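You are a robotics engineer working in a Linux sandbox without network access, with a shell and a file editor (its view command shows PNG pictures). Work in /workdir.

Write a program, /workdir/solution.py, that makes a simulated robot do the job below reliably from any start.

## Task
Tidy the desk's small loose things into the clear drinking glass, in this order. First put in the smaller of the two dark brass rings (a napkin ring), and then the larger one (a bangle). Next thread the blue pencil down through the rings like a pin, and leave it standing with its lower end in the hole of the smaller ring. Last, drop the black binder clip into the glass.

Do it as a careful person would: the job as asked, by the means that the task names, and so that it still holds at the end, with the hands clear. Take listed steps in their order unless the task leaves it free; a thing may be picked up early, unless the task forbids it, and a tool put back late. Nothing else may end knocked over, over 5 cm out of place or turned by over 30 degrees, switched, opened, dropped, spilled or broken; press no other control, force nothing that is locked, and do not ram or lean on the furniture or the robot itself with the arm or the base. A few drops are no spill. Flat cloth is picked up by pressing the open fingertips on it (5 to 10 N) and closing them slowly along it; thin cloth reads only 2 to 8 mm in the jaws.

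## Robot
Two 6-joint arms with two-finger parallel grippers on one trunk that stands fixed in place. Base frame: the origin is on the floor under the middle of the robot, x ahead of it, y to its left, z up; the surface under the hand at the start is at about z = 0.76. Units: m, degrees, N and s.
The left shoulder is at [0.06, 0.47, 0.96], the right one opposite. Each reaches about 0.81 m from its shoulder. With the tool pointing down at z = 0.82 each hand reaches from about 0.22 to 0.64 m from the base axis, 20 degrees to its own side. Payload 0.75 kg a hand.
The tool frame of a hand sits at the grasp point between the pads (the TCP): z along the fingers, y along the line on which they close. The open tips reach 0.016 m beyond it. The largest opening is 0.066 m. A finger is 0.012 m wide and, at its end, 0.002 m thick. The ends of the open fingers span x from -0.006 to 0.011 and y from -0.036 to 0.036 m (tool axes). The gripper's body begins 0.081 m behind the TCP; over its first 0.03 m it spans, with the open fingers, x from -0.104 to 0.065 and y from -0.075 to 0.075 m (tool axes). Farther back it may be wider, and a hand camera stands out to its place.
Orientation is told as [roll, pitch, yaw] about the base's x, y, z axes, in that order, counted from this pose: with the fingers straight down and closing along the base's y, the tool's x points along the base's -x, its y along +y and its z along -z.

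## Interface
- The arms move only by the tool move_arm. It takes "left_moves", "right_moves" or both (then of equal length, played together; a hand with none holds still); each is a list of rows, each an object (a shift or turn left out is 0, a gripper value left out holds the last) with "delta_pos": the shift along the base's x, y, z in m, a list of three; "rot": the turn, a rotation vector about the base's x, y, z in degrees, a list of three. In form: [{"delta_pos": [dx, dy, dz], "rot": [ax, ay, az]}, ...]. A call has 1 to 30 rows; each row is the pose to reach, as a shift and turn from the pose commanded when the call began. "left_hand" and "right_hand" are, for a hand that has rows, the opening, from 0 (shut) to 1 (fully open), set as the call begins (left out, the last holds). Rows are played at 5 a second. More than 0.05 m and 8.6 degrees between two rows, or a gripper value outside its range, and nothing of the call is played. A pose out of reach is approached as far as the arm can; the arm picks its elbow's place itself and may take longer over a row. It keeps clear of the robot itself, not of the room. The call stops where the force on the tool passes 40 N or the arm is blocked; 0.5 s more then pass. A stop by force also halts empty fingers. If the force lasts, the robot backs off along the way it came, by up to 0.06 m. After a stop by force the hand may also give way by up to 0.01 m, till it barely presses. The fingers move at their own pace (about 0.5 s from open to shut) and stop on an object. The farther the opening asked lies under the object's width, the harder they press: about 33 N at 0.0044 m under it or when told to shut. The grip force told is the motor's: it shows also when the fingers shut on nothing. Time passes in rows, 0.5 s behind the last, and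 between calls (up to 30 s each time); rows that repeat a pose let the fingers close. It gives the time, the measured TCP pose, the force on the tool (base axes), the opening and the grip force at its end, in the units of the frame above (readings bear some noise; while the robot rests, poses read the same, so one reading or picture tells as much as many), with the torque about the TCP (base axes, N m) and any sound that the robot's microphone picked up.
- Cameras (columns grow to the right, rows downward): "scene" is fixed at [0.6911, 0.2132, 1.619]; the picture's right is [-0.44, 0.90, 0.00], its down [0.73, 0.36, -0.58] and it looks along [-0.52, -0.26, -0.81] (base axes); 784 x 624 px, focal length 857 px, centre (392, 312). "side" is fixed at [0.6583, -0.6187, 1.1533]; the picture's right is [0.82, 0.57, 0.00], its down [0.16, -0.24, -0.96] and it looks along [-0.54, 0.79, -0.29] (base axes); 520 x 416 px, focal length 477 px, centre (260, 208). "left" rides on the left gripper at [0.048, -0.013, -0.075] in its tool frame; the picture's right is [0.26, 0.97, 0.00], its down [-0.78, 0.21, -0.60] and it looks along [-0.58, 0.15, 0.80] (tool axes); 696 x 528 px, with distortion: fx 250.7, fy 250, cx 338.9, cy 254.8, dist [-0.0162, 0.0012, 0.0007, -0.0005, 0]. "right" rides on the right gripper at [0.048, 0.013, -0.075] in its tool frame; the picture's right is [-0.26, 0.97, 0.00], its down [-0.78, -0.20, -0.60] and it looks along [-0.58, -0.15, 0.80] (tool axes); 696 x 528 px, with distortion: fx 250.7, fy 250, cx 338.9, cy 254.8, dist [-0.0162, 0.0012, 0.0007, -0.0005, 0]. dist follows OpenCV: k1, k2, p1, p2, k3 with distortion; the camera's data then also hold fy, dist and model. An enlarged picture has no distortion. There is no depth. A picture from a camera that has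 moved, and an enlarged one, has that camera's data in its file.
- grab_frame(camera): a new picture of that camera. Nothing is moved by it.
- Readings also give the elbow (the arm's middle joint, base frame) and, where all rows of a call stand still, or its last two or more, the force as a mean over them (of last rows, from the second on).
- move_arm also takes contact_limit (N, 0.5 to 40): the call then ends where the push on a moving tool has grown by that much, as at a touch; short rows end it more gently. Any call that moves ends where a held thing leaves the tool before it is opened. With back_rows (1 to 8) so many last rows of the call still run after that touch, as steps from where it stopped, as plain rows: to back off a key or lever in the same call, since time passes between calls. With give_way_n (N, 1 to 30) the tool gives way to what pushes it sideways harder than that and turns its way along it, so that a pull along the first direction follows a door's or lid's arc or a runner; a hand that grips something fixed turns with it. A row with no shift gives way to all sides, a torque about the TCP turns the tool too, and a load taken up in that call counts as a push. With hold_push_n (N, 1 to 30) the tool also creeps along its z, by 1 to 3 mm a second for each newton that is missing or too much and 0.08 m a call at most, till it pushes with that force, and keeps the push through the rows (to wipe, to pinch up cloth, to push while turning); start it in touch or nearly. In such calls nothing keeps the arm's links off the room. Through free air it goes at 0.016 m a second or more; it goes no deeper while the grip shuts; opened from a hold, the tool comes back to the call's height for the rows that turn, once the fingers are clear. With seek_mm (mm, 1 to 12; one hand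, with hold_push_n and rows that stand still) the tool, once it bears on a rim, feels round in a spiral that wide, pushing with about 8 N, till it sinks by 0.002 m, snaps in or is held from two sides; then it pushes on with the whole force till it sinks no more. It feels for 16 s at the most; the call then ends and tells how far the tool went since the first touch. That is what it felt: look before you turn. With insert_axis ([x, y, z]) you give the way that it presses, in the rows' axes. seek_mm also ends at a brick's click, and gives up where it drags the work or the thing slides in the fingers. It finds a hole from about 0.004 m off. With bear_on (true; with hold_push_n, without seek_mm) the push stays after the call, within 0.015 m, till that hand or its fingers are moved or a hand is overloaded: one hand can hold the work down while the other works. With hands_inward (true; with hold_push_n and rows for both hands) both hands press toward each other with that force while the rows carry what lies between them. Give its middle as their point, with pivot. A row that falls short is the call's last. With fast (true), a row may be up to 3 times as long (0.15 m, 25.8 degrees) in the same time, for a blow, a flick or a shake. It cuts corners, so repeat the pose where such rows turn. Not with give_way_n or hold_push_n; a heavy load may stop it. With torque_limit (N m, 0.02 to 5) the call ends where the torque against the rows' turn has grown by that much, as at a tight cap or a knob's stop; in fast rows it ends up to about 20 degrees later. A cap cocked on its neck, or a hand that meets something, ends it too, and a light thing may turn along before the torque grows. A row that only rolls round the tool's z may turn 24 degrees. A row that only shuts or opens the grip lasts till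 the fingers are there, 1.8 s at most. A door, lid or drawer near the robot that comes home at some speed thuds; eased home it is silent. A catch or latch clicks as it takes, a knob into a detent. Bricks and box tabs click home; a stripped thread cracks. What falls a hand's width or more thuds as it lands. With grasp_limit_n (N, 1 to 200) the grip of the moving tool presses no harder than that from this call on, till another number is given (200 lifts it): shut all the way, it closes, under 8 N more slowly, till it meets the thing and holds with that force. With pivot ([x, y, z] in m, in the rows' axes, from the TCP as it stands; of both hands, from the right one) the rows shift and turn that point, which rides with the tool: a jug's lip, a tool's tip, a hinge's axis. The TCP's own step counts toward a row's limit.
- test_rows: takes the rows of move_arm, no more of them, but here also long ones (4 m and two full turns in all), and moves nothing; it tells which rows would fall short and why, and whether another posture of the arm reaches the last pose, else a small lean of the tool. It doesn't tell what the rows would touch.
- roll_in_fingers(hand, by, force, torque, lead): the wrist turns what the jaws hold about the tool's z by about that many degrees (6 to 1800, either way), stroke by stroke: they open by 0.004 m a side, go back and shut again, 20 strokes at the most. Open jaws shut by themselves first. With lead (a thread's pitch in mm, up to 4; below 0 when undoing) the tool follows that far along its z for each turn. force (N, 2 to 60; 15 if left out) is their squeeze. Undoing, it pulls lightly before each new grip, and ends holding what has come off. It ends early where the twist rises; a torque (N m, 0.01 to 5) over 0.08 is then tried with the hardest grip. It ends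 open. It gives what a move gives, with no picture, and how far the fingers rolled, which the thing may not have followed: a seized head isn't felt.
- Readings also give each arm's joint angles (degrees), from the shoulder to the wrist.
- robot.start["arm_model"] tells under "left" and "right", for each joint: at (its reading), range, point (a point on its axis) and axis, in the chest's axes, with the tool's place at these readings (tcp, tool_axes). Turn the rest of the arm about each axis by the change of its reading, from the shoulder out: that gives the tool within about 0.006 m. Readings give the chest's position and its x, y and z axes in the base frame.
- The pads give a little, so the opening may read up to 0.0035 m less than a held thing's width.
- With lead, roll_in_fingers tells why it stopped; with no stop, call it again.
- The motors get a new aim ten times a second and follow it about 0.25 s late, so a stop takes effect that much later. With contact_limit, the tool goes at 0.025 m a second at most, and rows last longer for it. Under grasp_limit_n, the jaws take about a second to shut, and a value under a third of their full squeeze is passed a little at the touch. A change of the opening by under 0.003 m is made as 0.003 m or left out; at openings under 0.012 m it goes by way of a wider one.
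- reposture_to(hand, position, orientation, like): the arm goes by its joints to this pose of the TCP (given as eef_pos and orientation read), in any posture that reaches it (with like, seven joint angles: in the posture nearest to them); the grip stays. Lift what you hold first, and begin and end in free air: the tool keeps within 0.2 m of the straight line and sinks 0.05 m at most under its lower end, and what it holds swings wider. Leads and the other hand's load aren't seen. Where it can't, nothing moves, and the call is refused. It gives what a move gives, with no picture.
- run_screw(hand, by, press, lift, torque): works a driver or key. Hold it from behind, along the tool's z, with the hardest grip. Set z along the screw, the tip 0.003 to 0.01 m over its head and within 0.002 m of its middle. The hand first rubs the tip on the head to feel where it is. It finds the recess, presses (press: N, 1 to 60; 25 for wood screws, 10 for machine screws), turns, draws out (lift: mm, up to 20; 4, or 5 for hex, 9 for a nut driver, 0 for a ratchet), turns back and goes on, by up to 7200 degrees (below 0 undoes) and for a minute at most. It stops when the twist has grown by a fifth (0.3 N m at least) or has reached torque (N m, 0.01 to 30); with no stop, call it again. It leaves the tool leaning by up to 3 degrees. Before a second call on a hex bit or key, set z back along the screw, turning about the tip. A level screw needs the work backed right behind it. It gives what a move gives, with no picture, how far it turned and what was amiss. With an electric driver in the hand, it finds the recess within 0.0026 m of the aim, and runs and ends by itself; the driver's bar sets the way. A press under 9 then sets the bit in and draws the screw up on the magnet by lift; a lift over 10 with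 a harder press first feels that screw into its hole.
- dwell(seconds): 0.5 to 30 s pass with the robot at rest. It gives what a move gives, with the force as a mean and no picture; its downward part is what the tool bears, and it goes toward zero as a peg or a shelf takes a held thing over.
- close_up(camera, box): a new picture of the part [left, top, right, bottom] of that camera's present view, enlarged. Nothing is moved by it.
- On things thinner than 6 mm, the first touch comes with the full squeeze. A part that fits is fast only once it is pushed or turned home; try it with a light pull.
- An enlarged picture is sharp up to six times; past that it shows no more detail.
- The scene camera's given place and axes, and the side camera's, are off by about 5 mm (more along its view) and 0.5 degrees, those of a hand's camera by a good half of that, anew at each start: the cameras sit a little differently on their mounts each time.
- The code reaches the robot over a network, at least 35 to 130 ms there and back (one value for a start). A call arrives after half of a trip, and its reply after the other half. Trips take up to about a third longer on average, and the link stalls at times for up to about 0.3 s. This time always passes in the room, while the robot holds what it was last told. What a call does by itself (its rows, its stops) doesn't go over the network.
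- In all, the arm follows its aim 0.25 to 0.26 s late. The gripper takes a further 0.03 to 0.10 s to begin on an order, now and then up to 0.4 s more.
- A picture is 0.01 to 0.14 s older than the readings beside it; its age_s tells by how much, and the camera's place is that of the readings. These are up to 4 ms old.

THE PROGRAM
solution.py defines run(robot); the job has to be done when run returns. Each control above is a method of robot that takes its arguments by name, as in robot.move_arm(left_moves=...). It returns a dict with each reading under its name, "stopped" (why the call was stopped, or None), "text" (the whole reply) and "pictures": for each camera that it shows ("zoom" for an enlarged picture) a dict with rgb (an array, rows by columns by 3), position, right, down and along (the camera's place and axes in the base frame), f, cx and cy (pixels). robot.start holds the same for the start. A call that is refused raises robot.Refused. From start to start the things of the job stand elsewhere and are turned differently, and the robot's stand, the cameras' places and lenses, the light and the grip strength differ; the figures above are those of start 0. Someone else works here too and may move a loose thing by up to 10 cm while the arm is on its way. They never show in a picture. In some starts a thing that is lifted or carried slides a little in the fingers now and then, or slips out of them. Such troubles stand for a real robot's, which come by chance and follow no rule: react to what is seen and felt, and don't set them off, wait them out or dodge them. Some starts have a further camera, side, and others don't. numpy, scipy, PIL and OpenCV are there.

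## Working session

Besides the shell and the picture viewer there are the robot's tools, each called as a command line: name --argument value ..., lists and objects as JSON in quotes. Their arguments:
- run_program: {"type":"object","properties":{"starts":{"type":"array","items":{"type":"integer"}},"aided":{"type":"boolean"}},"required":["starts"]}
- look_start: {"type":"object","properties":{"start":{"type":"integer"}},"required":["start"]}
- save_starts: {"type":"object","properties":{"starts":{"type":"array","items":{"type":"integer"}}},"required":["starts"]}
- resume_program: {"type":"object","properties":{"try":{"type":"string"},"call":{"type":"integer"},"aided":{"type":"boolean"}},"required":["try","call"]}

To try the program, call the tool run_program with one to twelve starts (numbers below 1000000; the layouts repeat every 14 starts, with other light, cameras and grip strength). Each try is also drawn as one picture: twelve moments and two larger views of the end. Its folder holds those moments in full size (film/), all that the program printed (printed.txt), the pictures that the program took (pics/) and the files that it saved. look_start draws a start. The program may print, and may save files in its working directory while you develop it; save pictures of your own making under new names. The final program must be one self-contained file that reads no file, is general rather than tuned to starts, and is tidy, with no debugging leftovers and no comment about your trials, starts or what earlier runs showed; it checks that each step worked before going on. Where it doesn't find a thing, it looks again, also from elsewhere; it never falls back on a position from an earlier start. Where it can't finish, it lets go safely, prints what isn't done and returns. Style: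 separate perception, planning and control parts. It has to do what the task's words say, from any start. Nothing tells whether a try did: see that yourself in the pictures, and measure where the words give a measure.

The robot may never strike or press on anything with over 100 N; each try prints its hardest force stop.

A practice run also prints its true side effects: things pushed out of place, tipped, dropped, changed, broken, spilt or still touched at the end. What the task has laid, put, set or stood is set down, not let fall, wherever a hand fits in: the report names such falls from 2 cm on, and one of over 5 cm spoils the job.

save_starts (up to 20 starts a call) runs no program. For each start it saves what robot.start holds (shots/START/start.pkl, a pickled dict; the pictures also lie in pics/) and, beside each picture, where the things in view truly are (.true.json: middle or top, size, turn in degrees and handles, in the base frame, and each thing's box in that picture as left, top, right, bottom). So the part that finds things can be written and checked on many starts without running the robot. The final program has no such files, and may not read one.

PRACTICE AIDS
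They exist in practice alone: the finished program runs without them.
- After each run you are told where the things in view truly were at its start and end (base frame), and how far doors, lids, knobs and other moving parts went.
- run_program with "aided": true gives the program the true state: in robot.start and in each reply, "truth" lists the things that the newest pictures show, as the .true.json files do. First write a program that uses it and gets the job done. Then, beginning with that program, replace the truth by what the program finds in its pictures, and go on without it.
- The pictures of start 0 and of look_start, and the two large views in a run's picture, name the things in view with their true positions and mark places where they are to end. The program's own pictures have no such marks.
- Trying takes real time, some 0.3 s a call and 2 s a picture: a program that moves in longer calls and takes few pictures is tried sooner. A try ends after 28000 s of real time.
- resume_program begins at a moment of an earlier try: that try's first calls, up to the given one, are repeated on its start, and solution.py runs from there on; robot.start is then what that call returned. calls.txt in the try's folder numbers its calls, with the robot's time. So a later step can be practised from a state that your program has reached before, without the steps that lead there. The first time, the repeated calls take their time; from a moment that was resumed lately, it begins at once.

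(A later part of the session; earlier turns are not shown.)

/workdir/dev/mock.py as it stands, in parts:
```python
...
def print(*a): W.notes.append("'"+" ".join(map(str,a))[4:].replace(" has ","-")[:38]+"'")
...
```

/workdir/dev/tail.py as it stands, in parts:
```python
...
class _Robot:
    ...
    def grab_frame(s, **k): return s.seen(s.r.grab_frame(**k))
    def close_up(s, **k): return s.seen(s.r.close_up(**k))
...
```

```bash
cd /workdir; cat src/25_room.py src/27_watch.py
```

```text
# ======================================================================================
# Perception: the cameras together, and the room
# ======================================================================================

WORK_CENTRE, WORK_HALF = np.array([0.44, 0.03, DESK_Z]), (0.25, 0.36)
SURE = {RING: 0.5, BANGLE: 0.5, GLASS: 0.42, PENCIL: 0.45, CLIP: 0.47}
IN_GLASS = {RING: 0.38, BANGLE: 0.33, PENCIL: 0.3, CLIP: 0.3}


@dataclass
class Shot:
    """A picture as the robot gives it; for a hand's camera, with that hand's readings."""
    camera: str
    view: View
    pos: np.ndarray
    axes: np.ndarray = None
    gap: float = None


def agreed(sightings):
    """Of the sightings of one kind of thing, those about the place that most of them name."""
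    def about(thing):
        return [(shot, other) for shot, other in sightings if norm((other.point - thing.point)[:2]) < 0.05]

    groups = [about(thing) for _, thing in sightings]
    return max(groups, key=lambda group: sum(thing.score ** 3 for _, thing in group), default=[])


def register(sightings, hands):
    """The turn and shift of each camera, and the places of the things, that bring all sightings into agreement."""
    cameras = sorted({shot.camera for shot, _ in sightings})
    kinds = sorted({thing.kind for _, thing in sightings})
    doubts = np.array([[3.5] * 3 + [0.004] * 3 if camera in hands else [0.5] * 3 + [0.007] * 3 for camera in cameras])
    rough = np.array([np.mean([t.point[:2] for _, t in sightings if t.kind == kind], axis=0) for kind in kinds])

    def unpack(x):
        errors = x[:doubts.size].reshape(doubts.shape) * doubts
        places = rough + 0.01 * x[doubts.size:].reshape(rough.shape)
        return ({camera: (turn(error[:3]), error[3:]) for camera, error in zip(cameras, errors)},
                {kind: np.append(place, REST_Z[kind]) for kind, place in zip(kinds, places)})

    def misfit(x):
        errors, places = unpack(x)
        rows = [x[:doubts.size]]
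        for shot, thing in sightings:
            spin, shift = errors[shot.camera]
            miss = (places[thing.kind] - shift - shot.pos) @ spin + shot.pos - thing.point
            ray = thing.point - shot.view.position
            along = miss @ unit(ray)
            sideways = 0.002 if thing.kind in RADIUS else 0.004
            rows.append(np.r_[(miss - along * unit(ray)) / sideways,
                              along / (0.002 + 0.02 * norm(ray)) * (thing.kind in RADIUS)])
        return np.concatenate(rows)

    return unpack(least_squares(misfit, np.zeros(doubts.size + rough.size), loss="soft_l1").x)


class Eyes:
    """Takes pictures, and knows how far each camera lies off its given place."""

    def __init__(self, rig):
        self.rig = rig
        pictures = {camera: rig.reading["pictures"][camera] for camera in ("scene", *rig.arms)}
        self.gains = {camera: white_balance(picture["rgb"]) for camera, picture in pictures.items()}
        self.mounts = {side: np.zeros(3) for side in rig.arms}
        self.errors = {camera: (np.eye(3), np.zeros(3)) for camera in pictures}
        self.first = [self.wrap(camera, picture) for camera, picture in pictures.items()]

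    def wrap(self, camera, picture):
        view = View(picture, self.gains[camera])
        arm = self.rig.arms.get(camera)
        return Shot(camera, view, *arm.told_pose, arm.gap) if arm else Shot(camera, view, view.position)

    def shoot(self, camera):
        return self.wrap(camera, self.rig.robot.grab_frame(camera=camera)["pictures"][camera])

    def mounted(self, shot):
        """A shot with a hand's camera put where it truly sits on the hand."""
        if shot.camera not in self.mounts:
            return shot
        view = shot.view.moved(shot.axes @ self.mounts[shot.camera])
        hide_fingers(view, shot.pos, shot.axes, shot.gap)
        return replace(shot, view=view)

    def corrected(self, shot):
        spin, shift = self.errors[shot.camera]
        return self.mounted(shot).view.moved(shift, spin, shot.pos)

    def sight(self, camera, gap=FULL_GAP, load=None):
        """What a camera takes in; for a hand's, in tool axes and past the fingers and their load."""
        shot = next(shot for shot in self.first if shot.camera == camera)
        if camera not in self.mounts:
            return self.corrected(shot)
        view = self.mounted(replace(shot, gap=gap)).view.moved(-shot.pos, shot.axes.T, shot.pos)
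        if load:
            hide_thing(view, load)
        return view

    def look(self, camera, points=None):
        """A new view; if some points are given, it is enlarged so as just to show them."""
        if points is None:
            return self.corrected(self.shoot(camera))
        arm, sight = self.rig.arms.get(camera), self.sight(camera)
        pixels = sight.project((points - arm.pos) @ arm.axes if arm else points)
        size = np.array(sight.clear.shape[::-1])
        box = np.r_[np.clip(pixels.min(axis=0), 0, size - 80), np.clip(pixels.max(axis=0), 80, size)]
        reply = self.rig.robot.close_up(camera=camera, box=box.astype(int).tolist())
        return self.corrected(self.wrap(camera, reply["pictures"]["zoom"]))

    def calibrate(self, shots):
        """Find the cameras' errors from pictures that were taken with the fingers open."""
        for side in self.mounts:
            self.mounts[side] = fit_mount([shot for shot in shots if shot.camera == side])
        shots = [self.mounted(shot) for shot in shots]
        sightings = []
        for kind in SURE:
            sightings += agreed([(shot, thing) for shot in shots
                                 for thing in find_things(shot.view, kind, WORK_CENTRE, WORK_HALF)[:1]
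                                 if thing.score > SURE[kind] + (0.1 if kind == PENCIL else 0.03)])
        if not sightings:
            return {}
        errors, places = register(sightings, self.mounts)
        self.errors.update(errors)
        for side, arm in self.rig.arms.items():
            arm.kin.skew, arm.kin.offset = self.errors[side]
        best = {thing.kind: (shot, thing) for shot, thing in sorted(sightings, key=lambda pair: pair[1].score)}
        return {kind: replace(thing, point=places[kind], way=UP if kind in RADIUS else
                              heading(azimuth_of(self.errors[shot.camera][0] @ thing.way)))
                for kind, (shot, thing) in best.items()}


def on_plane(view, point, z):
    """Where the line of sight through a point meets a level plane."""
    ray = point - view.position
    return view.position + ray * (z - view.position[2]) / ray[2]


def spot(view, kind, centre=WORK_CENTRE, half=WORK_HALF, least=0.75, way=None, demand=1.0):
    """The thing of some kind that a view shows at rest on the desk, or None.

    A weaker match will do for one that points the way it is known to.
    """
    for thing in find_things(view, kind, centre, half, least)[:1]:
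        familiar = kind not in RADIUS and way is not None and angle_between(thing.way, way) < 15
        if thing.score > SURE[kind] * (0.6 if familiar else demand):
            near = norm(thing.point - view.position) < 0.25
            return thing if near else replace(thing, point=on_plane(view, thing.point, REST_Z[kind]))
    return None


def from_corner(out, over):
    """The distance to a block, from how far out of its side and how far over its top a point is."""
    return np.where((out > 0) & (over > 0), np.hypot(out, over), np.maximum(out, over))


class Room:
    """The things, and the clutter that the hands have to keep clear of.

    The desk is trusted to reach no nearer to the robot than the nearest thing on it.
    """

    CELL = 0.008
    LOW, HIGH = np.array([0.19, -0.5, DESK_Z + 0.004]), np.array([0.8, 0.55, DESK_Z + 0.27])
    PAPER_TOP, CLUTTER_TOP, BACK = DESK_Z + 0.05, DESK_Z + 0.135, 0.65
    STAND_FRONT, STAND_TOP = 0.18, 0.832

    def __init__(self, views, things):
        self.things = things
        self.inside = set()
        self.lookalikes = [other for view in views for other in find_things(view, CLIP, WORK_CENTRE, WORK_HALF)
                           if CLIP in things and other.score > 0.37
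                           and min(thing.distance(other.point) for thing in things.values()) > 0.03]
        depths = np.concatenate([thing.spine()[0][:, 0] for thing in things.values()])
        self.front, self.back = depths.min(), depths.max() + 0.12
        ticks = [np.arange(low, high, self.CELL) for low, high in zip(self.LOW, self.HIGH)]
        cells = grid(*ticks).reshape(*map(len, ticks), 3)
        filled = (cells[..., 2] < self.CLUTTER_TOP) | (cells[..., 0] > self.BACK)
        pale, shown = 0, 0
        for view in views:
            wood, paper = self.surfaces(view)
            filled &= lookup(wood, view.project(cells)) < 0.5
            pale = pale + lookup(paper, view.project(cells[:, :, 2]))
            shown = shown + view.shows(cells[:, :, 2])
        paper = ndimage.binary_opening(pale > 0.4 * shown + 0.1, np.ones((8, 8)))
        filled &= ~(ndimage.binary_dilation(paper, iterations=5)[..., None] & (cells[..., 2] > self.PAPER_TOP))
        filled = np.logical_and.accumulate(filled, axis=2)
        filled &= ndimage.binary_opening(filled[..., 0], np.ones((2, 2)))[..., None]
        self.distance = self.CELL * (ndimage.distance_transform_edt(~filled) - ndimage.distance_transform_edt(filled))

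    def surfaces(self, view):
        """Which pixels of a view show bare wood or one of the things, and which show paper."""
        red, green, blue = np.moveaxis(np.log(blur(view.rgb, 1.0) + 4), -1, 0)
        redness, light = red - blue, (red + green + blue) / 3
        sample = (view.clear > 0) & (redness > 0.15)
        if sample.sum() < 500:
            return 0 * view.clear, 0 * view.clear
        wood = (red - green > max(0.3 * np.median((red - green)[sample]), 0.07)).astype(np.float32)
        paper = (light > np.median(light[sample]) + 0.5) * (1 - wood)
        for thing in self.things.values():
            centres, radius = thing.spine()
            if thing.kind == GLASS:
                centres = np.vstack([centres, centres - [0, 0, RIM_Z - DESK_Z]])
            balls = centres[:, None] + (radius + 0.006) * np.vstack([circle(1.0, 8), UP])
            cv2.fillConvexPoly(wood, cv2.convexHull(view.project(balls.reshape(-1, 3)).astype(np.int32)), 1)
        return cv2.erode(wood * view.clear, np.ones((3, 3))), paper * view.clear

    def mistakes(self, thing):
        """Whether a sighting is likely of some other small black thing, which was there beside the clip."""
        near = any(norm(thing.point - other.point) < 0.035 for other in self.lookalikes)
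        return thing.kind == CLIP and thing.score < 0.56 and near

    def from_clutter(self, points, skip=None):
        """The distance to where clutter may be and to the things on the desk; it is negative inside."""
        inside = np.clip(points, self.LOW, self.HIGH - self.CELL)
        index = np.round((inside - self.LOW) / self.CELL).astype(int)
        distance = self.distance[index[..., 0], index[..., 1], index[..., 2]] + np.linalg.norm(points - inside, axis=-1)
        loose = [thing for kind, thing in self.things.items() if kind not in self.inside | {GLASS, skip}]
        return np.min([distance - self.CELL, self.back - points[..., 0]] + [t.distance(points) for t in loose], axis=0)

    def from_glass(self, points, hollow=False, skip=None):
        """The distance to the glass with all that is in it; to its wall and each thing, if it is taken as hollow.

        What lies under the pencil counts as filled, since a hand could not rise from there.
        """
        out = np.linalg.norm((points - self.things[GLASS].point)[..., :2], axis=-1) - 0.038
        over = points[..., 2] - RIM_Z
        if hollow:
            distance = np.hypot(out - 0.055 * np.minimum(over, 0), np.maximum(over, 0)) - 0.002
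        else:
            distance = from_corner(out, over) - 0.002
        if BANGLE in self.inside - {skip}:
            distance = np.minimum(distance, self.things[BANGLE].distance(points))
        if PENCIL in self.inside - {skip}:
            tip, up = self.things[PENCIL].point, -self.things[PENCIL].way
            along = np.clip((points - tip) @ (up * LEVEL) / max(up @ (up * LEVEL), 1e-4), 0, PENCIL_LENGTH)
            raised = at_height(points, np.maximum(points[..., 2], tip[2] + along * up[2]))
            distance = np.minimum(distance, self.things[PENCIL].distance(raised))
        return distance

    def from_sweep(self, points):
        """The distance to all the space into which the pencil may lean, unless it is known to lie on the desk."""
        if PENCIL in self.things and PENCIL not in self.inside:
            return self.from_glass(points)
        out = np.linalg.norm((points - self.things[GLASS].point)[..., :2], axis=-1) - 0.07
        return from_corner(out, points[..., 2] - FLOOR_Z - PENCIL_LENGTH)

    def from_stand(self, points):
        return from_corner(points[..., 0] - self.STAND_FRONT, points[..., 2] - self.STAND_TOP)

    def relief(self):
        """The heights at which something that falls into the glass is stopped, for a narrow and a wide margin.

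        It is a map of 1 mm cells, with the glass's axis in the middle.
        """
        steps = np.arange(-60, 61) * 0.001
        places = grid(steps, steps).reshape(len(steps), len(steps), 2)
        layers = []
        for margin in (0.0005, 0.003):
            top = np.where(np.linalg.norm(places, axis=-1) > 0.035 - margin, RIM_Z + margin, FLOOR_Z + 2 * TUBE)
            for kind in self.inside - {RING}:
                centres, radius = self.things[kind].spine()
                centres = np.vstack([centres, centres[:1]]) if kind in RADIUS else centres
                for centre in np.linspace(centres[:-1], centres[1:], 5).reshape(-1, 3):
                    bulge = (radius + margin) ** 2 - ((places + (self.things[GLASS].point - centre)[:2]) ** 2).sum(-1)
                    top = np.where(bulge > 0, np.maximum(top, centre[2] + np.sqrt(np.abs(bulge))), top)
            layers.append(top)
        return np.stack(layers, axis=-1).astype(np.float32)

    def follow_glass(self, glass):
        """Take a new place of the glass, with all that is in it; gives how far that is from the old one."""
        shift = (glass.point - self.things[GLASS].point) * LEVEL
        for kind in self.inside | {GLASS}:
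            self.things[kind] = replace(self.things[kind], point=self.things[kind].point + shift)
        return norm(shift)


class Watch:
    """Keeps the room's things up to date from new pictures."""

    def __init__(self, eyes, room):
        self.eyes, self.room = eyes, room

    def glance(self, camera="scene", held=None):
        """Follow whatever has moved on the desk, as far as a camera shows it; a kind that is held isn't sought."""
        view = self.eyes.look(camera)
        self.glass_moved(view)
        for kind in [kind for kind in SURE if kind not in self.room.inside | {GLASS, held}]:
            known = self.room.things.get(kind)
            thing = known and spot(view, kind, known.middle(), (0.025, 0.025)) or spot(view, kind)
            if not thing or known and known.apart(thing) < 0.012:
                continue
            if not (self.behind_glass(view, thing) or self.room.mistakes(thing)):
                self.room.things[kind] = thing

    def glass_moved(self, view=None):
        """Follow the glass if the scene camera, or a given view, shows it elsewhere; tells whether that is far."""
        view, known = view or self.eyes.look("scene"), self.room.things[GLASS]
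        glass = spot(view, GLASS, known.point, (0.025, 0.025)) or spot(view, GLASS, demand=1.15)
        return glass is not None and known.apart(glass) > 0.006 and self.room.follow_glass(glass) > 0.03

    def behind_glass(self, view, thing):
        """Whether a thing that seems to lie on the desk may be in the glass instead."""
        centres = thing.spine()[0]
        rays = np.linspace(centres, [on_plane(view, centre, RIM_Z) for centre in centres], 10)
        return (self.room.from_glass(rays).min(axis=0) < 0).mean() > 0.25

    def thing(self, side, kind):
        """The thing that a hand is over, from that hand's camera; or None."""
        known = self.room.things[kind]
        view = self.eyes.look(side)
        thing = spot(view, kind, known.middle(), (0.03, 0.03), 0.5, known.way)
        if thing is None:
            thing = spot(view, kind, known.middle(), (0.13, 0.13))
            return None if thing is None or self.room.mistakes(thing) else thing
        return thing

    def glass(self, side, load, higher):
        """The glass, from the camera of a hand over it, to which it may seem higher than it is; or None.

        A weak match will do where no other is found.
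        """
        view = self.eyes.look(side)
        if load:
            hide_thing(view, load)
        search = partial(spot, view.moved(-higher * UP), GLASS, self.room.things[GLASS].point)
        glass = search((0.025, 0.025), 0.4) or search((0.13, 0.13)) or search((0.025, 0.025), 0.4, demand=0.85)
        return glass and replace(glass, point=glass.point + higher * UP)

    def aligned(self, camera, kinds, top):
        """A list of one enlarged view of the glass and some height over it; it is empty if the glass isn't seen.

        The view is brought into agreement with the glass and with some kinds of ring in it.
        """
        glass, reach = self.room.things[GLASS], 0.02 if camera == "scene" else 0.035
        rings = [self.room.things[kind] for kind in kinds if kind in self.room.inside]
        box = glass.point + np.vstack([circle(0.04 + reach, 8) + height * UP for height in (-0.08, top)])
        view, match = align(self.eyes.look(camera, box), glass, rings, reach)
        return [view] if match > (0.36, 0.3, 0.27)[len(rings)] else []

    def in_glass(self, views, kind, demand=1.0):
        """Note how some views show a thing in the glass or on its mouth, if they do so well enough."""
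        rim = self.room.things[GLASS].point
        floor = rim + (FLOOR_Z - REST_Z[GLASS]) * UP
        if kind == RING:
            sideways = np.arange(-2, 3) * 0.004
            thing = fit_ring(views, Thing(kind, floor + TUBE * UP), (sideways, sideways, [0, 0.008, 0.016]),
                             np.arange(-60, 61, 20))
        elif kind == BANGLE:
            heights = np.arange(-0.03, 0.011, 0.004)
            thing = fit_ring(views, Thing(kind, rim), ([0], [0], heights), np.arange(-80, 81, 10))
        elif kind == PENCIL:
            thing = fit_standing_pencil(views, floor)
        else:
            thing = fit_dark_lump(views, kind, floor)
        if thing.score > demand * IN_GLASS[kind] and norm((thing.point - rim)[:2]) < RADIUS[GLASS]:
            self.room.things[kind] = thing
            self.room.inside.add(kind)
```

```bash
cd /workdir; for d in runs/031*; do echo "== $d"; cat $d/printed.txt | head -30; done; ls runs/031_start58; cat dev/mk.sh; cat dev/tail.py | head -80
```

```text
== runs/031_start57
== runs/031_start58
the pencil is not where it was
the fingers missed the pencil
the fingers missed the pencil
== runs/031_start59
the glass is not to be seen well from two sides
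the glass does not stand still, or is not to be seen
the glass is not to be seen well from two sides; trying again
the glass is not to be seen well from two sides
the fingers missed the pencil
the glass is not to be seen well from two sides; trying again
the glass is not to be seen well from two sides
the glass is not to be seen well from two sides; trying again
the glass is not to be seen well from two sides
the glass is not to be seen well from two sides; trying again
the glass is not to be seen well from two sides
the glass is not to be seen well from two sides; trying again
the glass is not to be seen well from two sides
the pencil has slipped
the glass is not to be seen well from two sides
the glass is not to be seen well from two sides; trying again
the glass is not to be seen well from two sides
the glass is not to be seen well from two sides; trying again
the glass is not to be seen well from two sides
Given up: the pencil could not be found
Not done: the pencil is not in the glass
Not done: the binder clip is not in the glass
== runs/031_start60
== runs/031_start61
the fingers missed the pencil
== runs/031_start62
calls.txt
film
film.png
pics
printed.txt
solution.py
#!/bin/sh
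cd /workdir; if [ "$1" = final ]; then cat src/*.py > solution.py; else cat src/*.py dev/tail.py > solution.py; fi; python -c "import ast;ast.parse(open('solution.py').read())"; python -m pyflakes solution.py 2>/dev/null | head


# ---- development only
import pickle, time, traceback
np.set_printoptions(precision=4, suppress=True, linewidth=200)
_log = open('log.txt', 'w'); _rec = []; _truth = {}; _job = [None]; _others = {}
_KIND = {'napkin ring': RING, 'brass bangle': BANGLE, 'tumbler': GLASS, 'pencil': PENCIL, 'binder clip': CLIP}
_print = print
def print(*a):
    _print(*a); _say('PRINT', *a)
def _yp(axes):
    yaw = azimuth_of(axes[:, 1]) - 90
    return f'yaw {yaw % 360:.0f} p {np.degrees(np.arctan2(axes[:, 2] @ heading(yaw), -axes[2, 2])):.0f}'
def _f(x):
    if isinstance(x, Thing): return f'<{x.kind[:6]} {x.point.round(4)} {x.way.round(2)} s{x.score:.2f}>'
    if isinstance(x, Arm): return x.side
    if isinstance(x, Grip): return f'G({x.kind[:6]} p{x.pitch:.0f} r{x.round:.0f} b{x.back} l{x.roll:.0f})'
    if isinstance(x, Pick): return f'Pick({x.arm and x.arm.side} {_f(x.grip)} yaw {x.yaw:.0f} c{x.cost:.1f} relay {_f(x.relay)})'
    if isinstance(x, Pose): return f'Pose({_f(x.pos)} {_f(x.axes)} c{x.cost:.1f})'
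    if isinstance(x, View): return 'view'
    if isinstance(x, np.ndarray): return _yp(x) if x.shape == (3, 3) else str(x.round(4)) if x.size < 7 else f'arr{x.shape}'
    if isinstance(x, (list, tuple)): return '[' + ' '.join(map(_f, x)) + ']'
    if isinstance(x, float): return f'{x:.4f}'
    return str(x)[:60]
def _say(*a):
    j = _job[0]
    _print(f'{j.rig.reading["clock"]:6.1f}' if j else '', *a, file=_log, flush=True)
def _wrap(owner, name, state=False, top=False):
    g = globals()
    fn = g[name] if owner is None else getattr(owner, name)
    def w(*a, **k):
        if top and _depth[0]: return fn(*a, **k)
        _depth[0] += owner is Planner
        try: r = fn(*a, **k)
        except Exception as e:
            _say(name, '!!', type(e).__name__, e, '' if isinstance(e, Trouble) else traceback.format_exc()[-900:]); raise
        finally: _depth[0] -= owner is Planner
        arm = next((x.arm if isinstance(x, Pick) else x for x in a if isinstance(x, (Arm, Pick))), None)
        _say(name, _f([x for x in a[owner is not None:] if not isinstance(x, (View, list))]), '->', _f(r), f'| {arm.pos.round(4)} gap {arm.gap:.4f} F {np.round(arm.read("wrist_force"))}' if state and arm else '')
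        return r
    if owner is None: g[name] = w
    else: setattr(owner, name, w)
_depth = [0]
for _n in ('pick', 'release', 'viewpoint', 'pushing', 'pencil_line', 'retrieval'): _wrap(Planner, _n, top=True)
for _n in ('travel', 'set_down', 'steer', 'draw_out', 'hover', 'push_down', 'thread', 'put_in', 'take'): _wrap(Hands, _n, state=True)
for _n in ('bring', 'inspect', 'do', 'pencil_strays'): _wrap(Job, _n)
for _n in ('trim', 'grip', 'feel'): _wrap(Arm, _n, state=True)
_drive = Arm.drive
def _newdrive(self, aims, gap=None):
    _drive(self, aims, gap)
    if self.pos[2] < 0.80 or ((self.gap < 0.008 or self.gap > 0.044) and self.pos[2] < 0.925): _say('   low', self.pos.round(4), 'F', np.round(self.read('wrist_force')), 'lag', (self.command - self.q).round(2), 'slack', self.slack.round(1))
Arm.drive = _newdrive
for _n in ('thing', 'glass', 'glance', 'glass_moved'): _wrap(Watch, _n)
for _n in ('fit_ring', 'fit_upright_pencil', 'fit_standing_pencil', 'fit_dark_lump'): _wrap(None, _n)
_align = align
def align(view, *a):
    v, m = _align(view, *a); g = a[0].point
    _say('align', f'{m:.2f}', 'shift', (1000 * (view.position + view.axes @ v.axes.T @ (g - v.position) - g)).round(1), 'tilt', turn_between(view.axes, v.axes).round(1), f'grain {1000 * v.grain(g):.2f}')
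    _rec[-1] = _rec[-1][:5] + ((v.position, v.axes, m),)
    return v, m
_look = Eyes.look
def _keep(self, camera, points=None):
    v = _look(self, camera, points); _rec.append((camera, _job[0].rig.reading['clock'], v, dict(_truth), dict(_job[0].room.things) if _job[0].room else {}, None))
    _say('  pic', len(_rec) - 1, camera, 'call', _job[0].rig.robot.n); return v
Eyes.look = _keep
class _Robot:
    def __init__(s, r):
        s.r = r; s.start = dict(r.start); s.Refused = r.Refused; s.n = 0; s.odd = None
        if len(s.start.get('pictures') or {}) < 3: s.start['pictures'] = {c: r.grab_frame(camera=c)['pictures'][c] for c in ('scene', 'left', 'right')}
    def move_arm(s, **k):
        s.n += 1; r = s.r.move_arm(**k)
        if r['stopped']: _say('STOPPED call', s.n, r['stopped'])
        odd = [l for l in r['text'].split('\n') if l and not l.startswith(('left_', 'right_', 'clock', 'chest', 'truth', 'truly'))]
        if odd and odd != s.odd: _say('TEXT', str(odd)[:300])
        s.odd = odd
        return r
    def grab_frame(s, **k): return s.seen(s.r.grab_frame(**k))
    def close_up(s, **k): return s.seen(s.r.close_up(**k))
    def seen(s, r):
        s.n += 1
```

```bash
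cd /workdir; head -5 runs/031_start58/calls.txt | cut -c1-300; wc -l runs/031_start58/calls.txt; grep -n "hand" runs/031_start58/calls.txt | cut -c1-200 | head -80; ls runs/031_start58/pics | head -5; ls runs/031_start58/pics | wc -l
```

```text
1 1.8 s move_arm
2 3.0 s move_arm
3 3.1 s grab_frame
4 3.3 s grab_frame
5 3.4 s grab_frame
399 runs/031_start58/calls.txt
000_left.json
000_left.png
000_right.json
000_right.png
000_scene.json
174
```

```bash
cd /workdir; ls runs/031_start58/pics/*.png | xargs -n1 basename | tr '\n' ' '; echo; grep -v move_arm runs/031_start58/calls.txt | tr '\n' ';'; echo; cat runs/031_start58/pics/$(ls runs/031_start58/pics | grep json | sed -n 20p)
```

```text
000_left.png 000_right.png 000_scene.png 000_side.png 003_scene.png 004_left.png 005_right.png 008_scene.png 009_left.png 010_right.png 017_scene.png 022_left.png 024_left.png 025_scene.png 041_left.png 043_left.png 049_left.png 065_zoom.png 066_zoom.png 070_scene.png 075_right.png 077_right.png 078_scene.png 094_right.png 096_right.png 101_right.png 114_zoom.png 115_zoom.png 123_left.png 125_left.png 130_left.png 152_zoom.png 153_zoom.png 161_left.png 163_left.png 168_left.png 191_zoom.png 192_zoom.png 195_scene.png 198_left.png 200_left.png 204_zoom.png 205_zoom.png 208_scene.png 213_left.png 215_left.png 216_scene.png 236_scene.png 240_left.png 243_left.png 244_scene.png 261_scene.png 265_left.png 267_left.png 268_scene.png 302_scene.png 305_left.png 307_left.png 309_left.png 310_scene.png 330_zoom.png 331_zoom.png 335_zoom.png 336_zoom.png 340_zoom.png 341_zoom.png 349_zoom.png 350_zoom.png 359_zoom.png 360_zoom.png 366_zoom.png 367_zoom.png 371_scene.png 374_right.png 376_right.png 377_scene.png 395_right.png 397_right.png 403_right.png 404_scene.png 407_right.png 409_right.png 413_right.png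 417_right.png 426_scene.png 429_zoom.png 430_zoom.png 
3 3.1 s grab_frame;4 3.3 s grab_frame;5 3.4 s grab_frame;8 7.7 s grab_frame;9 7.8 s grab_frame;10 8.0 s grab_frame;15 45.4 s grab_frame;19 58.2 s grab_frame;21 59.6 s grab_frame;22 59.8 s grab_frame;36 75.3 s grab_frame;38 76.5 s grab_frame;43 80.5 s grab_frame;56 96.8 s close_up;57 97.4 s close_up;60 103.1 s grab_frame;64 115.2 s grab_frame;66 116.6 s grab_frame;67 116.8 s grab_frame;81 133.8 s grab_frame;83 135.1 s grab_frame;88 139.2 s grab_frame;99 153.5 s close_up;100 154.2 s close_up;106 170.6 s grab_frame;108 172.1 s grab_frame;113 176.0 s grab_frame;133 197.5 s close_up;134 198.1 s close_up;140 213.0 s grab_frame;142 214.6 s grab_frame;147 218.6 s grab_frame;168 240.9 s close_up;169 241.5 s close_up;172 247.5 s grab_frame;175 257.6 s grab_frame;177 259.1 s grab_frame;180 265.5 s close_up;181 266.2 s close_up;184 272.4 s grab_frame;188 287.5 s grab_frame;190 289.2 s grab_frame;191 289.4 s grab_frame;210 314.5 s grab_frame;214 329.6 s grab_frame;216 331.2 s grab_frame;217 331.5 s grab_frame;233 354.1 s grab_frame;237 368.9 s grab_frame;239 370.4 s grab_frame;240 370.6 s grab_frame;273 409.8 s grab_frame;276 421.8 s grab_frame;278 423.3 s grab_frame;280 424.4 s grab_frame;281 424.6 s grab_frame;300 451.8 s close_up;301 452.5 s close_up;305 457.5 s close_up;306 458.5 s close_up;310 462.9 s close_up;311 463.8 s close_up;319 471.0 s close_up;320 472.0 s close_up;328 479.2 s close_up;329 480.2 s close_up;335 493.0 s close_up;336 493.7 s close_up;339 501.5 s grab_frame;342 516.4 s grab_frame;344 518.2 s grab_frame;345 518.7 s grab_frame;363 543.3 s grab_frame;365 544.6 s grab_frame;370 549.1 s grab_frame;371 549.7 s grab_frame;374 553.8 s grab_frame;376 555.1 s grab_frame;380 558.6 s grab_frame;384 561.5 s grab_frame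;393 574.1 s grab_frame;396 580.8 s close_up;397 581.6 s close_up;
{"position": [0.8194, 0.3214, 1.4081], "right": [-0.5722, 0.8201, 0.0], "down": [0.5318, 0.371, -0.7613], "along": [-0.6244, -0.4356, -0.6484], "f": 752.3, "cx": 392.0, "cy": 312.0, "age_s": 0.081}
```

View /workdir/runs/031_start58/film.png

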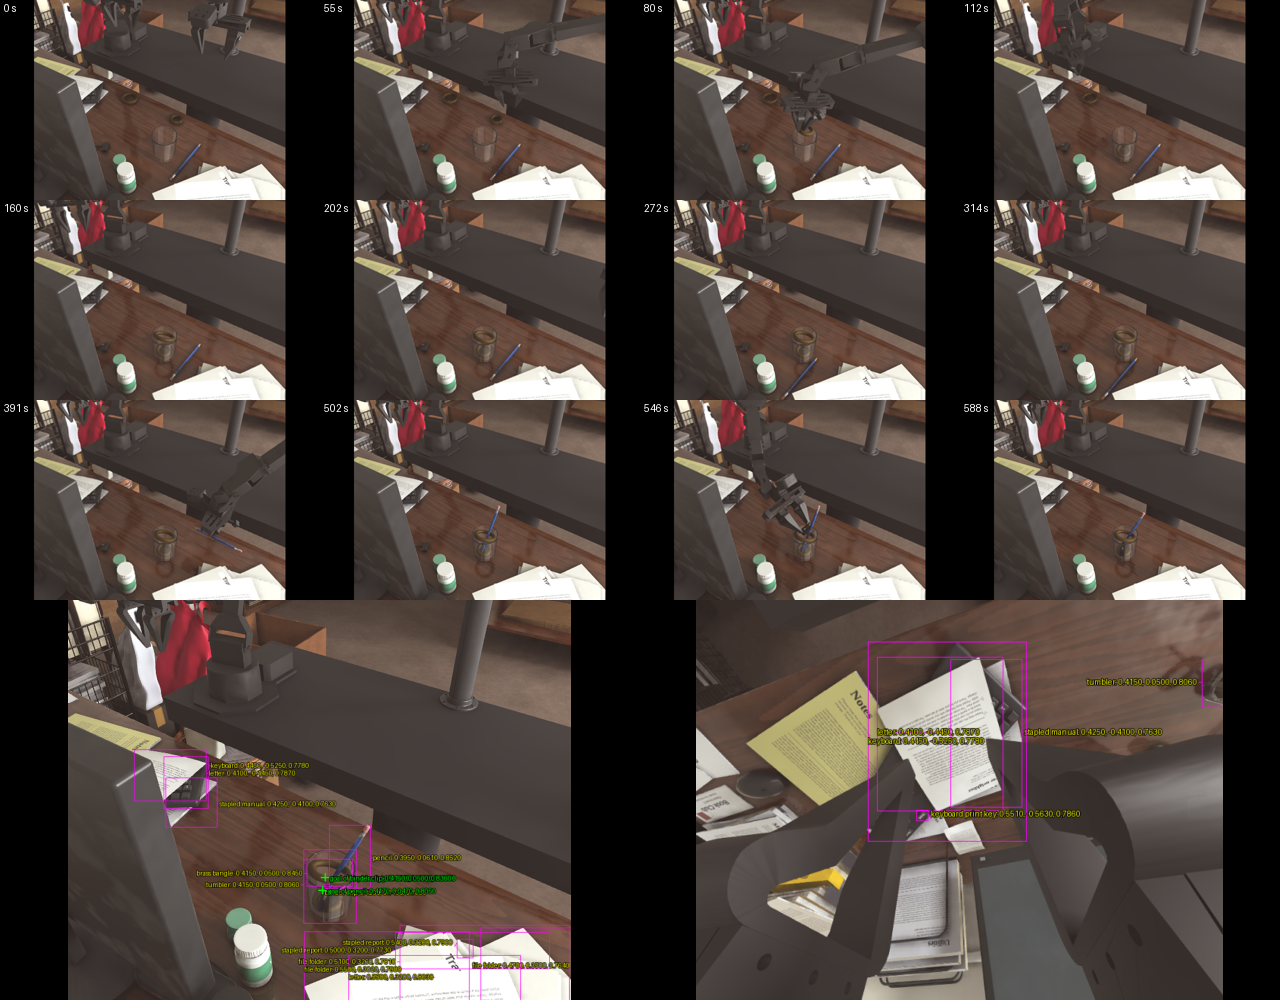

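```bash
cd /workdir; python - <<'E'
from PIL import Image
fs=['213_left','215_left','240_left','243_left','265_left','267_left']
W,H=522,396
im=Image.new('RGB',(W*2,H*3))
for i,f in enumerate(fs):
    im.paste(Image.open(f'runs/031_start58/pics/{f}.png').resize((W,H)),((i%2)*W,(i//2)*H))
im.save('v/a.png')
E
for f in 213 215 240 243 265 267; do cat runs/031_start58/pics/${f}_left.json | cut -c1-170; echo; done; sed -n 186,240p runs/031_start58/calls.txt | tr '\n' ';'
```

```text
{"position": [0.532, 0.1274, 0.9493], "right": [0.2137, -0.9764, -0.0337], "down": [-0.6181, -0.1619, 0.7693], "along": [-0.7565, -0.1436, -0.638], "f": 250.7, "cx": 338.

{"position": [0.5348, 0.1176, 0.8855], "right": [0.2088, -0.9769, -0.0462], "down": [-0.6088, -0.1669, 0.7756], "along": [-0.7654, -0.1338, -0.6295], "f": 250.7, "cx": 33

{"position": [0.5304, 0.1266, 0.9475], "right": [0.2189, -0.9749, -0.0411], "down": [-0.613, -0.1702, 0.7716], "along": [-0.7591, -0.1437, -0.6349], "f": 250.7, "cx": 338

{"position": [0.5353, 0.1174, 0.8861], "right": [0.2099, -0.9768, -0.0414], "down": [-0.6105, -0.1641, 0.7748], "along": [-0.7637, -0.1374, -0.6308], "f": 250.7, "cx": 33

{"position": [0.5319, 0.1269, 0.947], "right": [0.2213, -0.9742, -0.046], "down": [-0.6137, -0.1758, 0.7698], "along": [-0.758, -0.1421, -0.6366], "f": 250.7, "cx": 338.9

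{"position": [0.5352, 0.1165, 0.8897], "right": [0.2087, -0.9774, -0.0321], "down": [-0.6153, -0.1567, 0.7725], "along": [-0.7602, -0.1415, -0.6342], "f": 250.7, "cx": 33

186 285.8 s move_arm;187 287.4 s move_arm;188 287.5 s grab_frame;189 289.1 s move_arm;190 289.2 s grab_frame;191 289.4 s grab_frame;192 290.9 s move_arm;193 291.8 s move_arm;194 292.6 s move_arm;195 293.6 s move_arm;196 294.6 s move_arm;197 295.5 s move_arm;198 296.3 s move_arm;199 297.1 s move_arm;200 298.0 s move_arm;201 298.8 s move_arm;202 299.8 s move_arm;203 300.7 s move_arm;204 301.5 s move_arm;205 302.8 s move_arm;206 304.0 s move_arm;207 310.7 s move_arm;208 312.9 s move_arm;209 314.4 s move_arm;210 314.5 s grab_frame;211 326.6 s move_arm;212 327.8 s move_arm;213 329.5 s move_arm;214 329.6 s grab_frame;215 331.1 s move_arm;216 331.2 s grab_frame;217 331.5 s grab_frame;218 333.1 s move_arm;219 334.2 s move_arm;220 335.1 s move_arm;221 335.9 s move_arm;222 336.7 s move_arm;223 337.6 s move_arm;224 338.4 s move_arm;225 339.2 s move_arm;226 340.0 s move_arm;227 340.9 s move_arm;228 342.1 s move_arm;229 343.3 s move_arm;230 350.0 s move_arm;231 352.5 s move_arm;232 354.0 s move_arm;233 354.1 s grab_frame;234 365.9 s move_arm;235 367.2 s move_arm;236 368.8 s move_arm;237 368.9 s grab_frame;238 370.2 s move_arm;239 370.4 s grab_frame;240 370.6 s grab_frame;
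```

View /workdir/v/a.png

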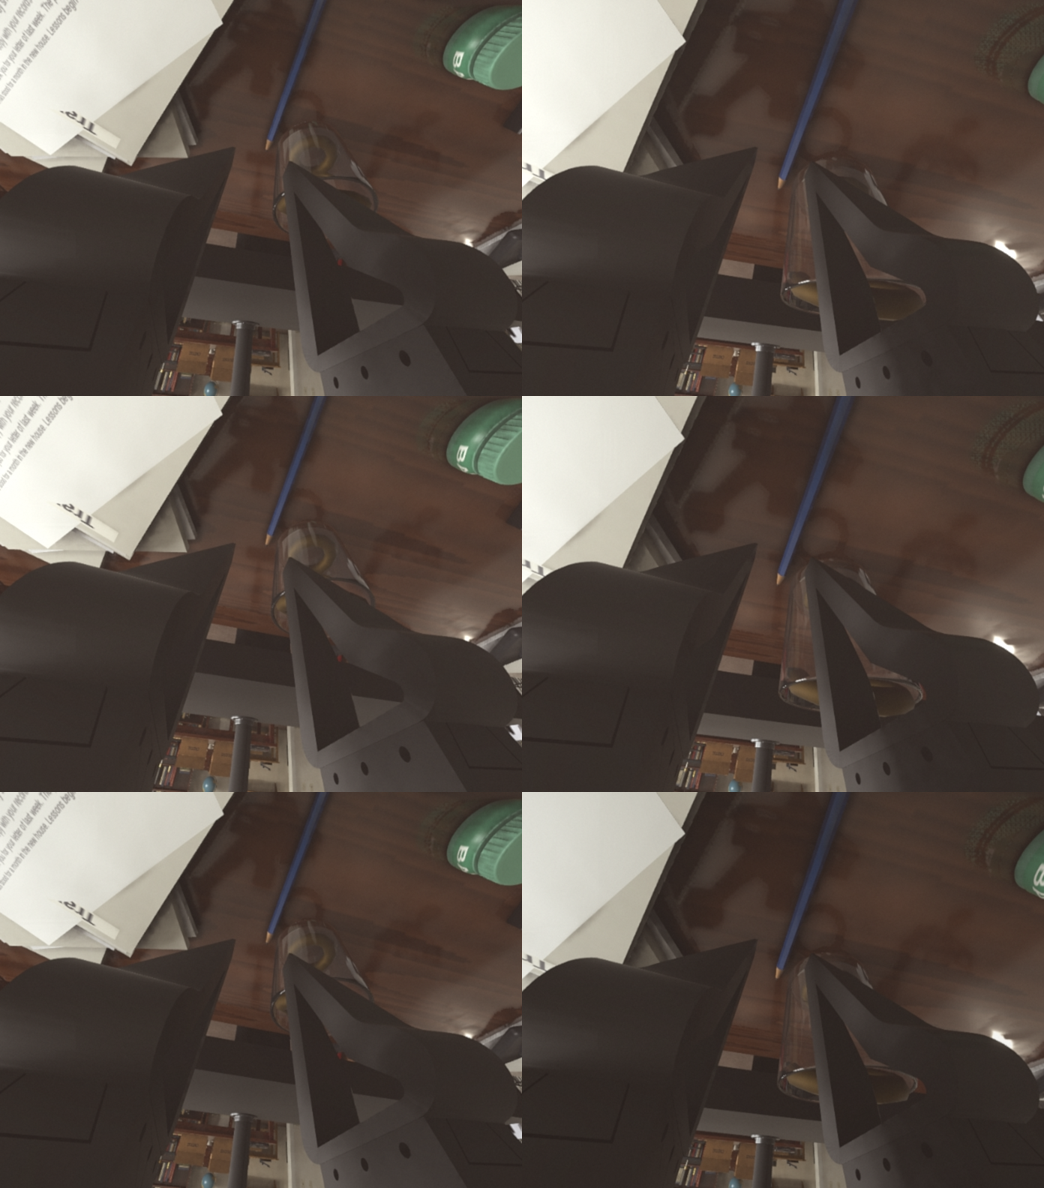

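```bash
cd /workdir; cat dev/t22.py | head -40; python dev/t22.py 2>&1 | tail -70 | cut -c1-170; sed -n 80,140p dev/tail.py
```

```text
"""bangle fits in the glass against the truth"""
import re, sys, glob, numpy as np
def nums(s): return [float(x) for x in re.findall(r'-?\d+\.?\d*(?:e-?\d+)?', s)]
for r in sorted(sum([glob.glob(f'/workdir/runs/{p}*') for p in sys.argv[1:]], [])):
    try: L = open(r + '/log.txt').read().split('\n')
    except Exception: continue
    ban = None; out = []
    for l in L:
        if 'TRUE brass' in l: ban = nums(l.split('bangle')[1])
        if 'fit_ring' in l and '-> <bangle' in l and ban:
            v = nums(l.split('-> <bangle')[1])
            out.append(f'{1000*(ban[2]-.852):.0f}/{1000*(v[2]-.852):.0f} t{ban[4]:.0f}/{np.degrees(np.arccos(min(v[5],1))):.0f} s{v[6]:.2f}')
    print(r[14:], ' | '.join(out))
        s.n += 1
        for t in r.get('truth') or []:
            if t['name'] in _KIND:
                new = (t['centre'], t['yaw'], t['tilt'])
                if _truth.get(t['name']) != new: _say('  TRUE', t['name'], *new)
                _truth[t['name']] = new
            elif 'centre' in t:
                old = _others.setdefault(t['name'], [])
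                if all(norm(np.subtract(t['centre'], c)) > 0.0015 for c in old):
                    if old and _job[0] and getattr(_job[0], 'room', None): _say('  OTHER', t['name'], t['centre'], t.get('tilt'))
                    old.append(t['centre'])
        return r
_init = Job.__init__
def _newinit(self, robot):
    self.rig = Rig(robot); self.room = None; _job[0] = self; _init(self, robot)
Job.__init__ = _newinit
_run = run
def run(robot):
    t0 = time.process_time()
    try: _run(_Robot(robot))
    except Exception: _say(traceback.format_exc()); _print(traceback.format_exc()[-600:])
    j = _job[0]
    if j and j.room: _say('END', _f(list(j.room.things.values())), j.room.inside, "cpu", round(time.process_time() - t0), "MB", __import__("resource").getrusage(0).ru_maxrss // 1024, "lookalikes", len(j.room.lookalikes))
    out = []
    for cam, t, v, tr, th, al in _rec:
        d = dict(v.__dict__); g = j.eyes.gains[cam]
        d['rgb'] = cv2.imencode('.png', np.clip(np.round(v.rgb / g), 0, 255).astype(np.uint8))[1]; d['clear'] = cv2.imencode('.png', v.clear.astype(np.uint8))[1]
        out.append(dict(al=al, cam=cam, t=t, view=d, gains=g, truth=tr, things={k: (x.point, x.way) for k, x in th.items()}))
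    pickle.dump(out, open('rec.pkl', 'wb'))
```

```bash
cd /workdir; cp solution.py bak/solution_run031.py; cat > solution.py <<'E'
def run(robot):
    print(robot.start["text"][:1500])
    for cam in ("left", "scene"):
        robot.grab_frame(camera=cam)
    try:
        robot.close_up(camera="left", box=[240, 120, 480, 300])
        robot.grab_frame(camera="side")
    except Exception as e:
        print(e)
E
```

```text
(no output)
```

resume_program --try "031_start58" --call 205

```text
start 58: the program ran to its end; ended at 303 s after 4 calls; force stops 0; side effects: none; picture: runs/032_start58/film.png
truly, at the start (base frame, m): napkin ring middle [0.265, 0.001, 0.766], turned 59.0 degrees; tumbler middle [0.418, 0.05, 0.806], turned 180.0 degrees; brass bangle middle [0.271, -0.223, 0.766], turned -155.0 degrees; pencil middle [0.404, 0.125, 0.764], turned 177.0 degrees; binder clip middle [0.52, -0.136, 0.768], turned -154.0 degrees; monitor middle [0.7, -0.215, 0.975], turned -88.0 degrees; lid middle [0.575, 0.03, 0.844], turned -90.0 degrees; lid middle [0.54, -0.03, 0.799], turned -90.0 degrees; usb stick middle [0.54, -0.2, 0.764], turned -20.0 degrees; letter middle [0.41, -0.445, 0.787], its own corners [[0.273, -0.368, 0.79], [0.301, -0.555, 0.77], [0.547, -0.522, 0.789], [0.518, -0.335, 0.766]], 100% lying open; vitamin bottle middle [0.575, 0.03, 0.804], turned -90.0 degrees; stapled manual middle [0.425, -0.41, 0.763], turned -82.0 degrees; balm jar middle [0.54, -0.03, 0.781], turned -90.0 degrees; stapled report middle [0.5, 0.32, 0.773], turned -70.0 degrees; file folder middle [0.51, 0.326, 0.781], turned 14.0 degrees; file folder middle [0.55, 0.302, 0.798], turned 58.0 degrees
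truly, at the end (base frame, m): tumbler middle [0.415, 0.049, 0.806], turned 177.0 degrees; brass bangle middle [0.416, 0.049, 0.846], turned 110.0 degrees; pencil middle [0.497, 0.092, 0.764], turned 178.0 degrees; binder clip middle [0.52, -0.136, 0.768], turned -154.0 degrees; vitamin bottle middle [0.575, 0.03, 0.804], turned -90.0 degrees; lid middle [0.575, 0.03, 0.844], turned -90.0 degrees; balm jar middle [0.54, -0.03, 0.781], turned -90.0 degrees; lid middle [0.54, -0.03, 0.799], turned -90.0 degrees; ink bottle middle [0.67, 0.09, 0.821], turned -90.0 degrees; glasses case middle [0.65, -0.03, 0.78], turned -80.0 degrees; lid middle [0.67, 0.09, 0.879], turned -90.0 degrees; file folder middle [0.55, 0.302, 0.798], turned 58.0 degrees; stapled report middle [0.5, 0.32, 0.773], turned -70.0 degrees; file folder middle [0.51, 0.326, 0.781], turned 14.0 degrees; stapled report middle [0.54, 0.32, 0.79], turned -30.0 degrees; letter middle [0.55, 0.32, 0.803], its own corners [[0.374, 0.313, 0.803], [0.513, 0.148, 0.803], [0.726, 0.327, 0.803], [0.588, 0.492, 0.803]], 100% lying open
truly, parts that move: computer eject key slides from 0 (shut) to 3 (open) mm: -0 at the start, -0 to -0 on the way, -0 at the end; keyboard enter key slides from 0 (shut) to 3 (open) mm: -0 at the start, -0 to -0 on the way, -0 at the end; keyboard print key slides from 0 (shut) to 3 (open) mm: -0 at the start, -0 to -0 on the way, -0 at the end
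clock: 302.8
left_eef_pos: [0.4736, 0.0935, 0.7916]
left_orientation: [2.2, -13.7, 177.3]
left_wrist_force: [12.2, -12.2, 0.3]
left_mean force: [4.07, -3.62, -0.52]
left_moment: [0.19, 0.29, 0.0]
left_finger_gap: 0.0
left_finger_force: 25.8
left_joint angles: [38.8, 64.2, 0.0, 35.6, 9.8, 89.9, -144.5]
left_elbow: [0.2909, 0.2841, 1.0369]
right_eef_pos: [0.2968, -0.4218, 1.0601]
right_orientation: [0.6, -3.1, 2.2]
right_wrist_force: [0.0, 0.6, 1.0]
right_mean force: [0.35, -0.25, 0.09]
right_moment: [0.02, -0.02, 0.01]
right_finger_gap: 0.0658
right_finger_force: 0.0
right_joint angles: [11.4, -24.3, 0.0, 114.0, 0.1, 87.2, 9.2]
right_elbow: [-0.008, -0.4841, 1.2581]
left joints allow a turn about the tool's z of: [30.0, -320.0]
chest position: [-0.0002, 0.0001, 0.9601]
chest axes: [[1.0, 0.0, 0.0], [0.0, 1.0, 0.0], [0.0, 0.0, 1.0]]
```

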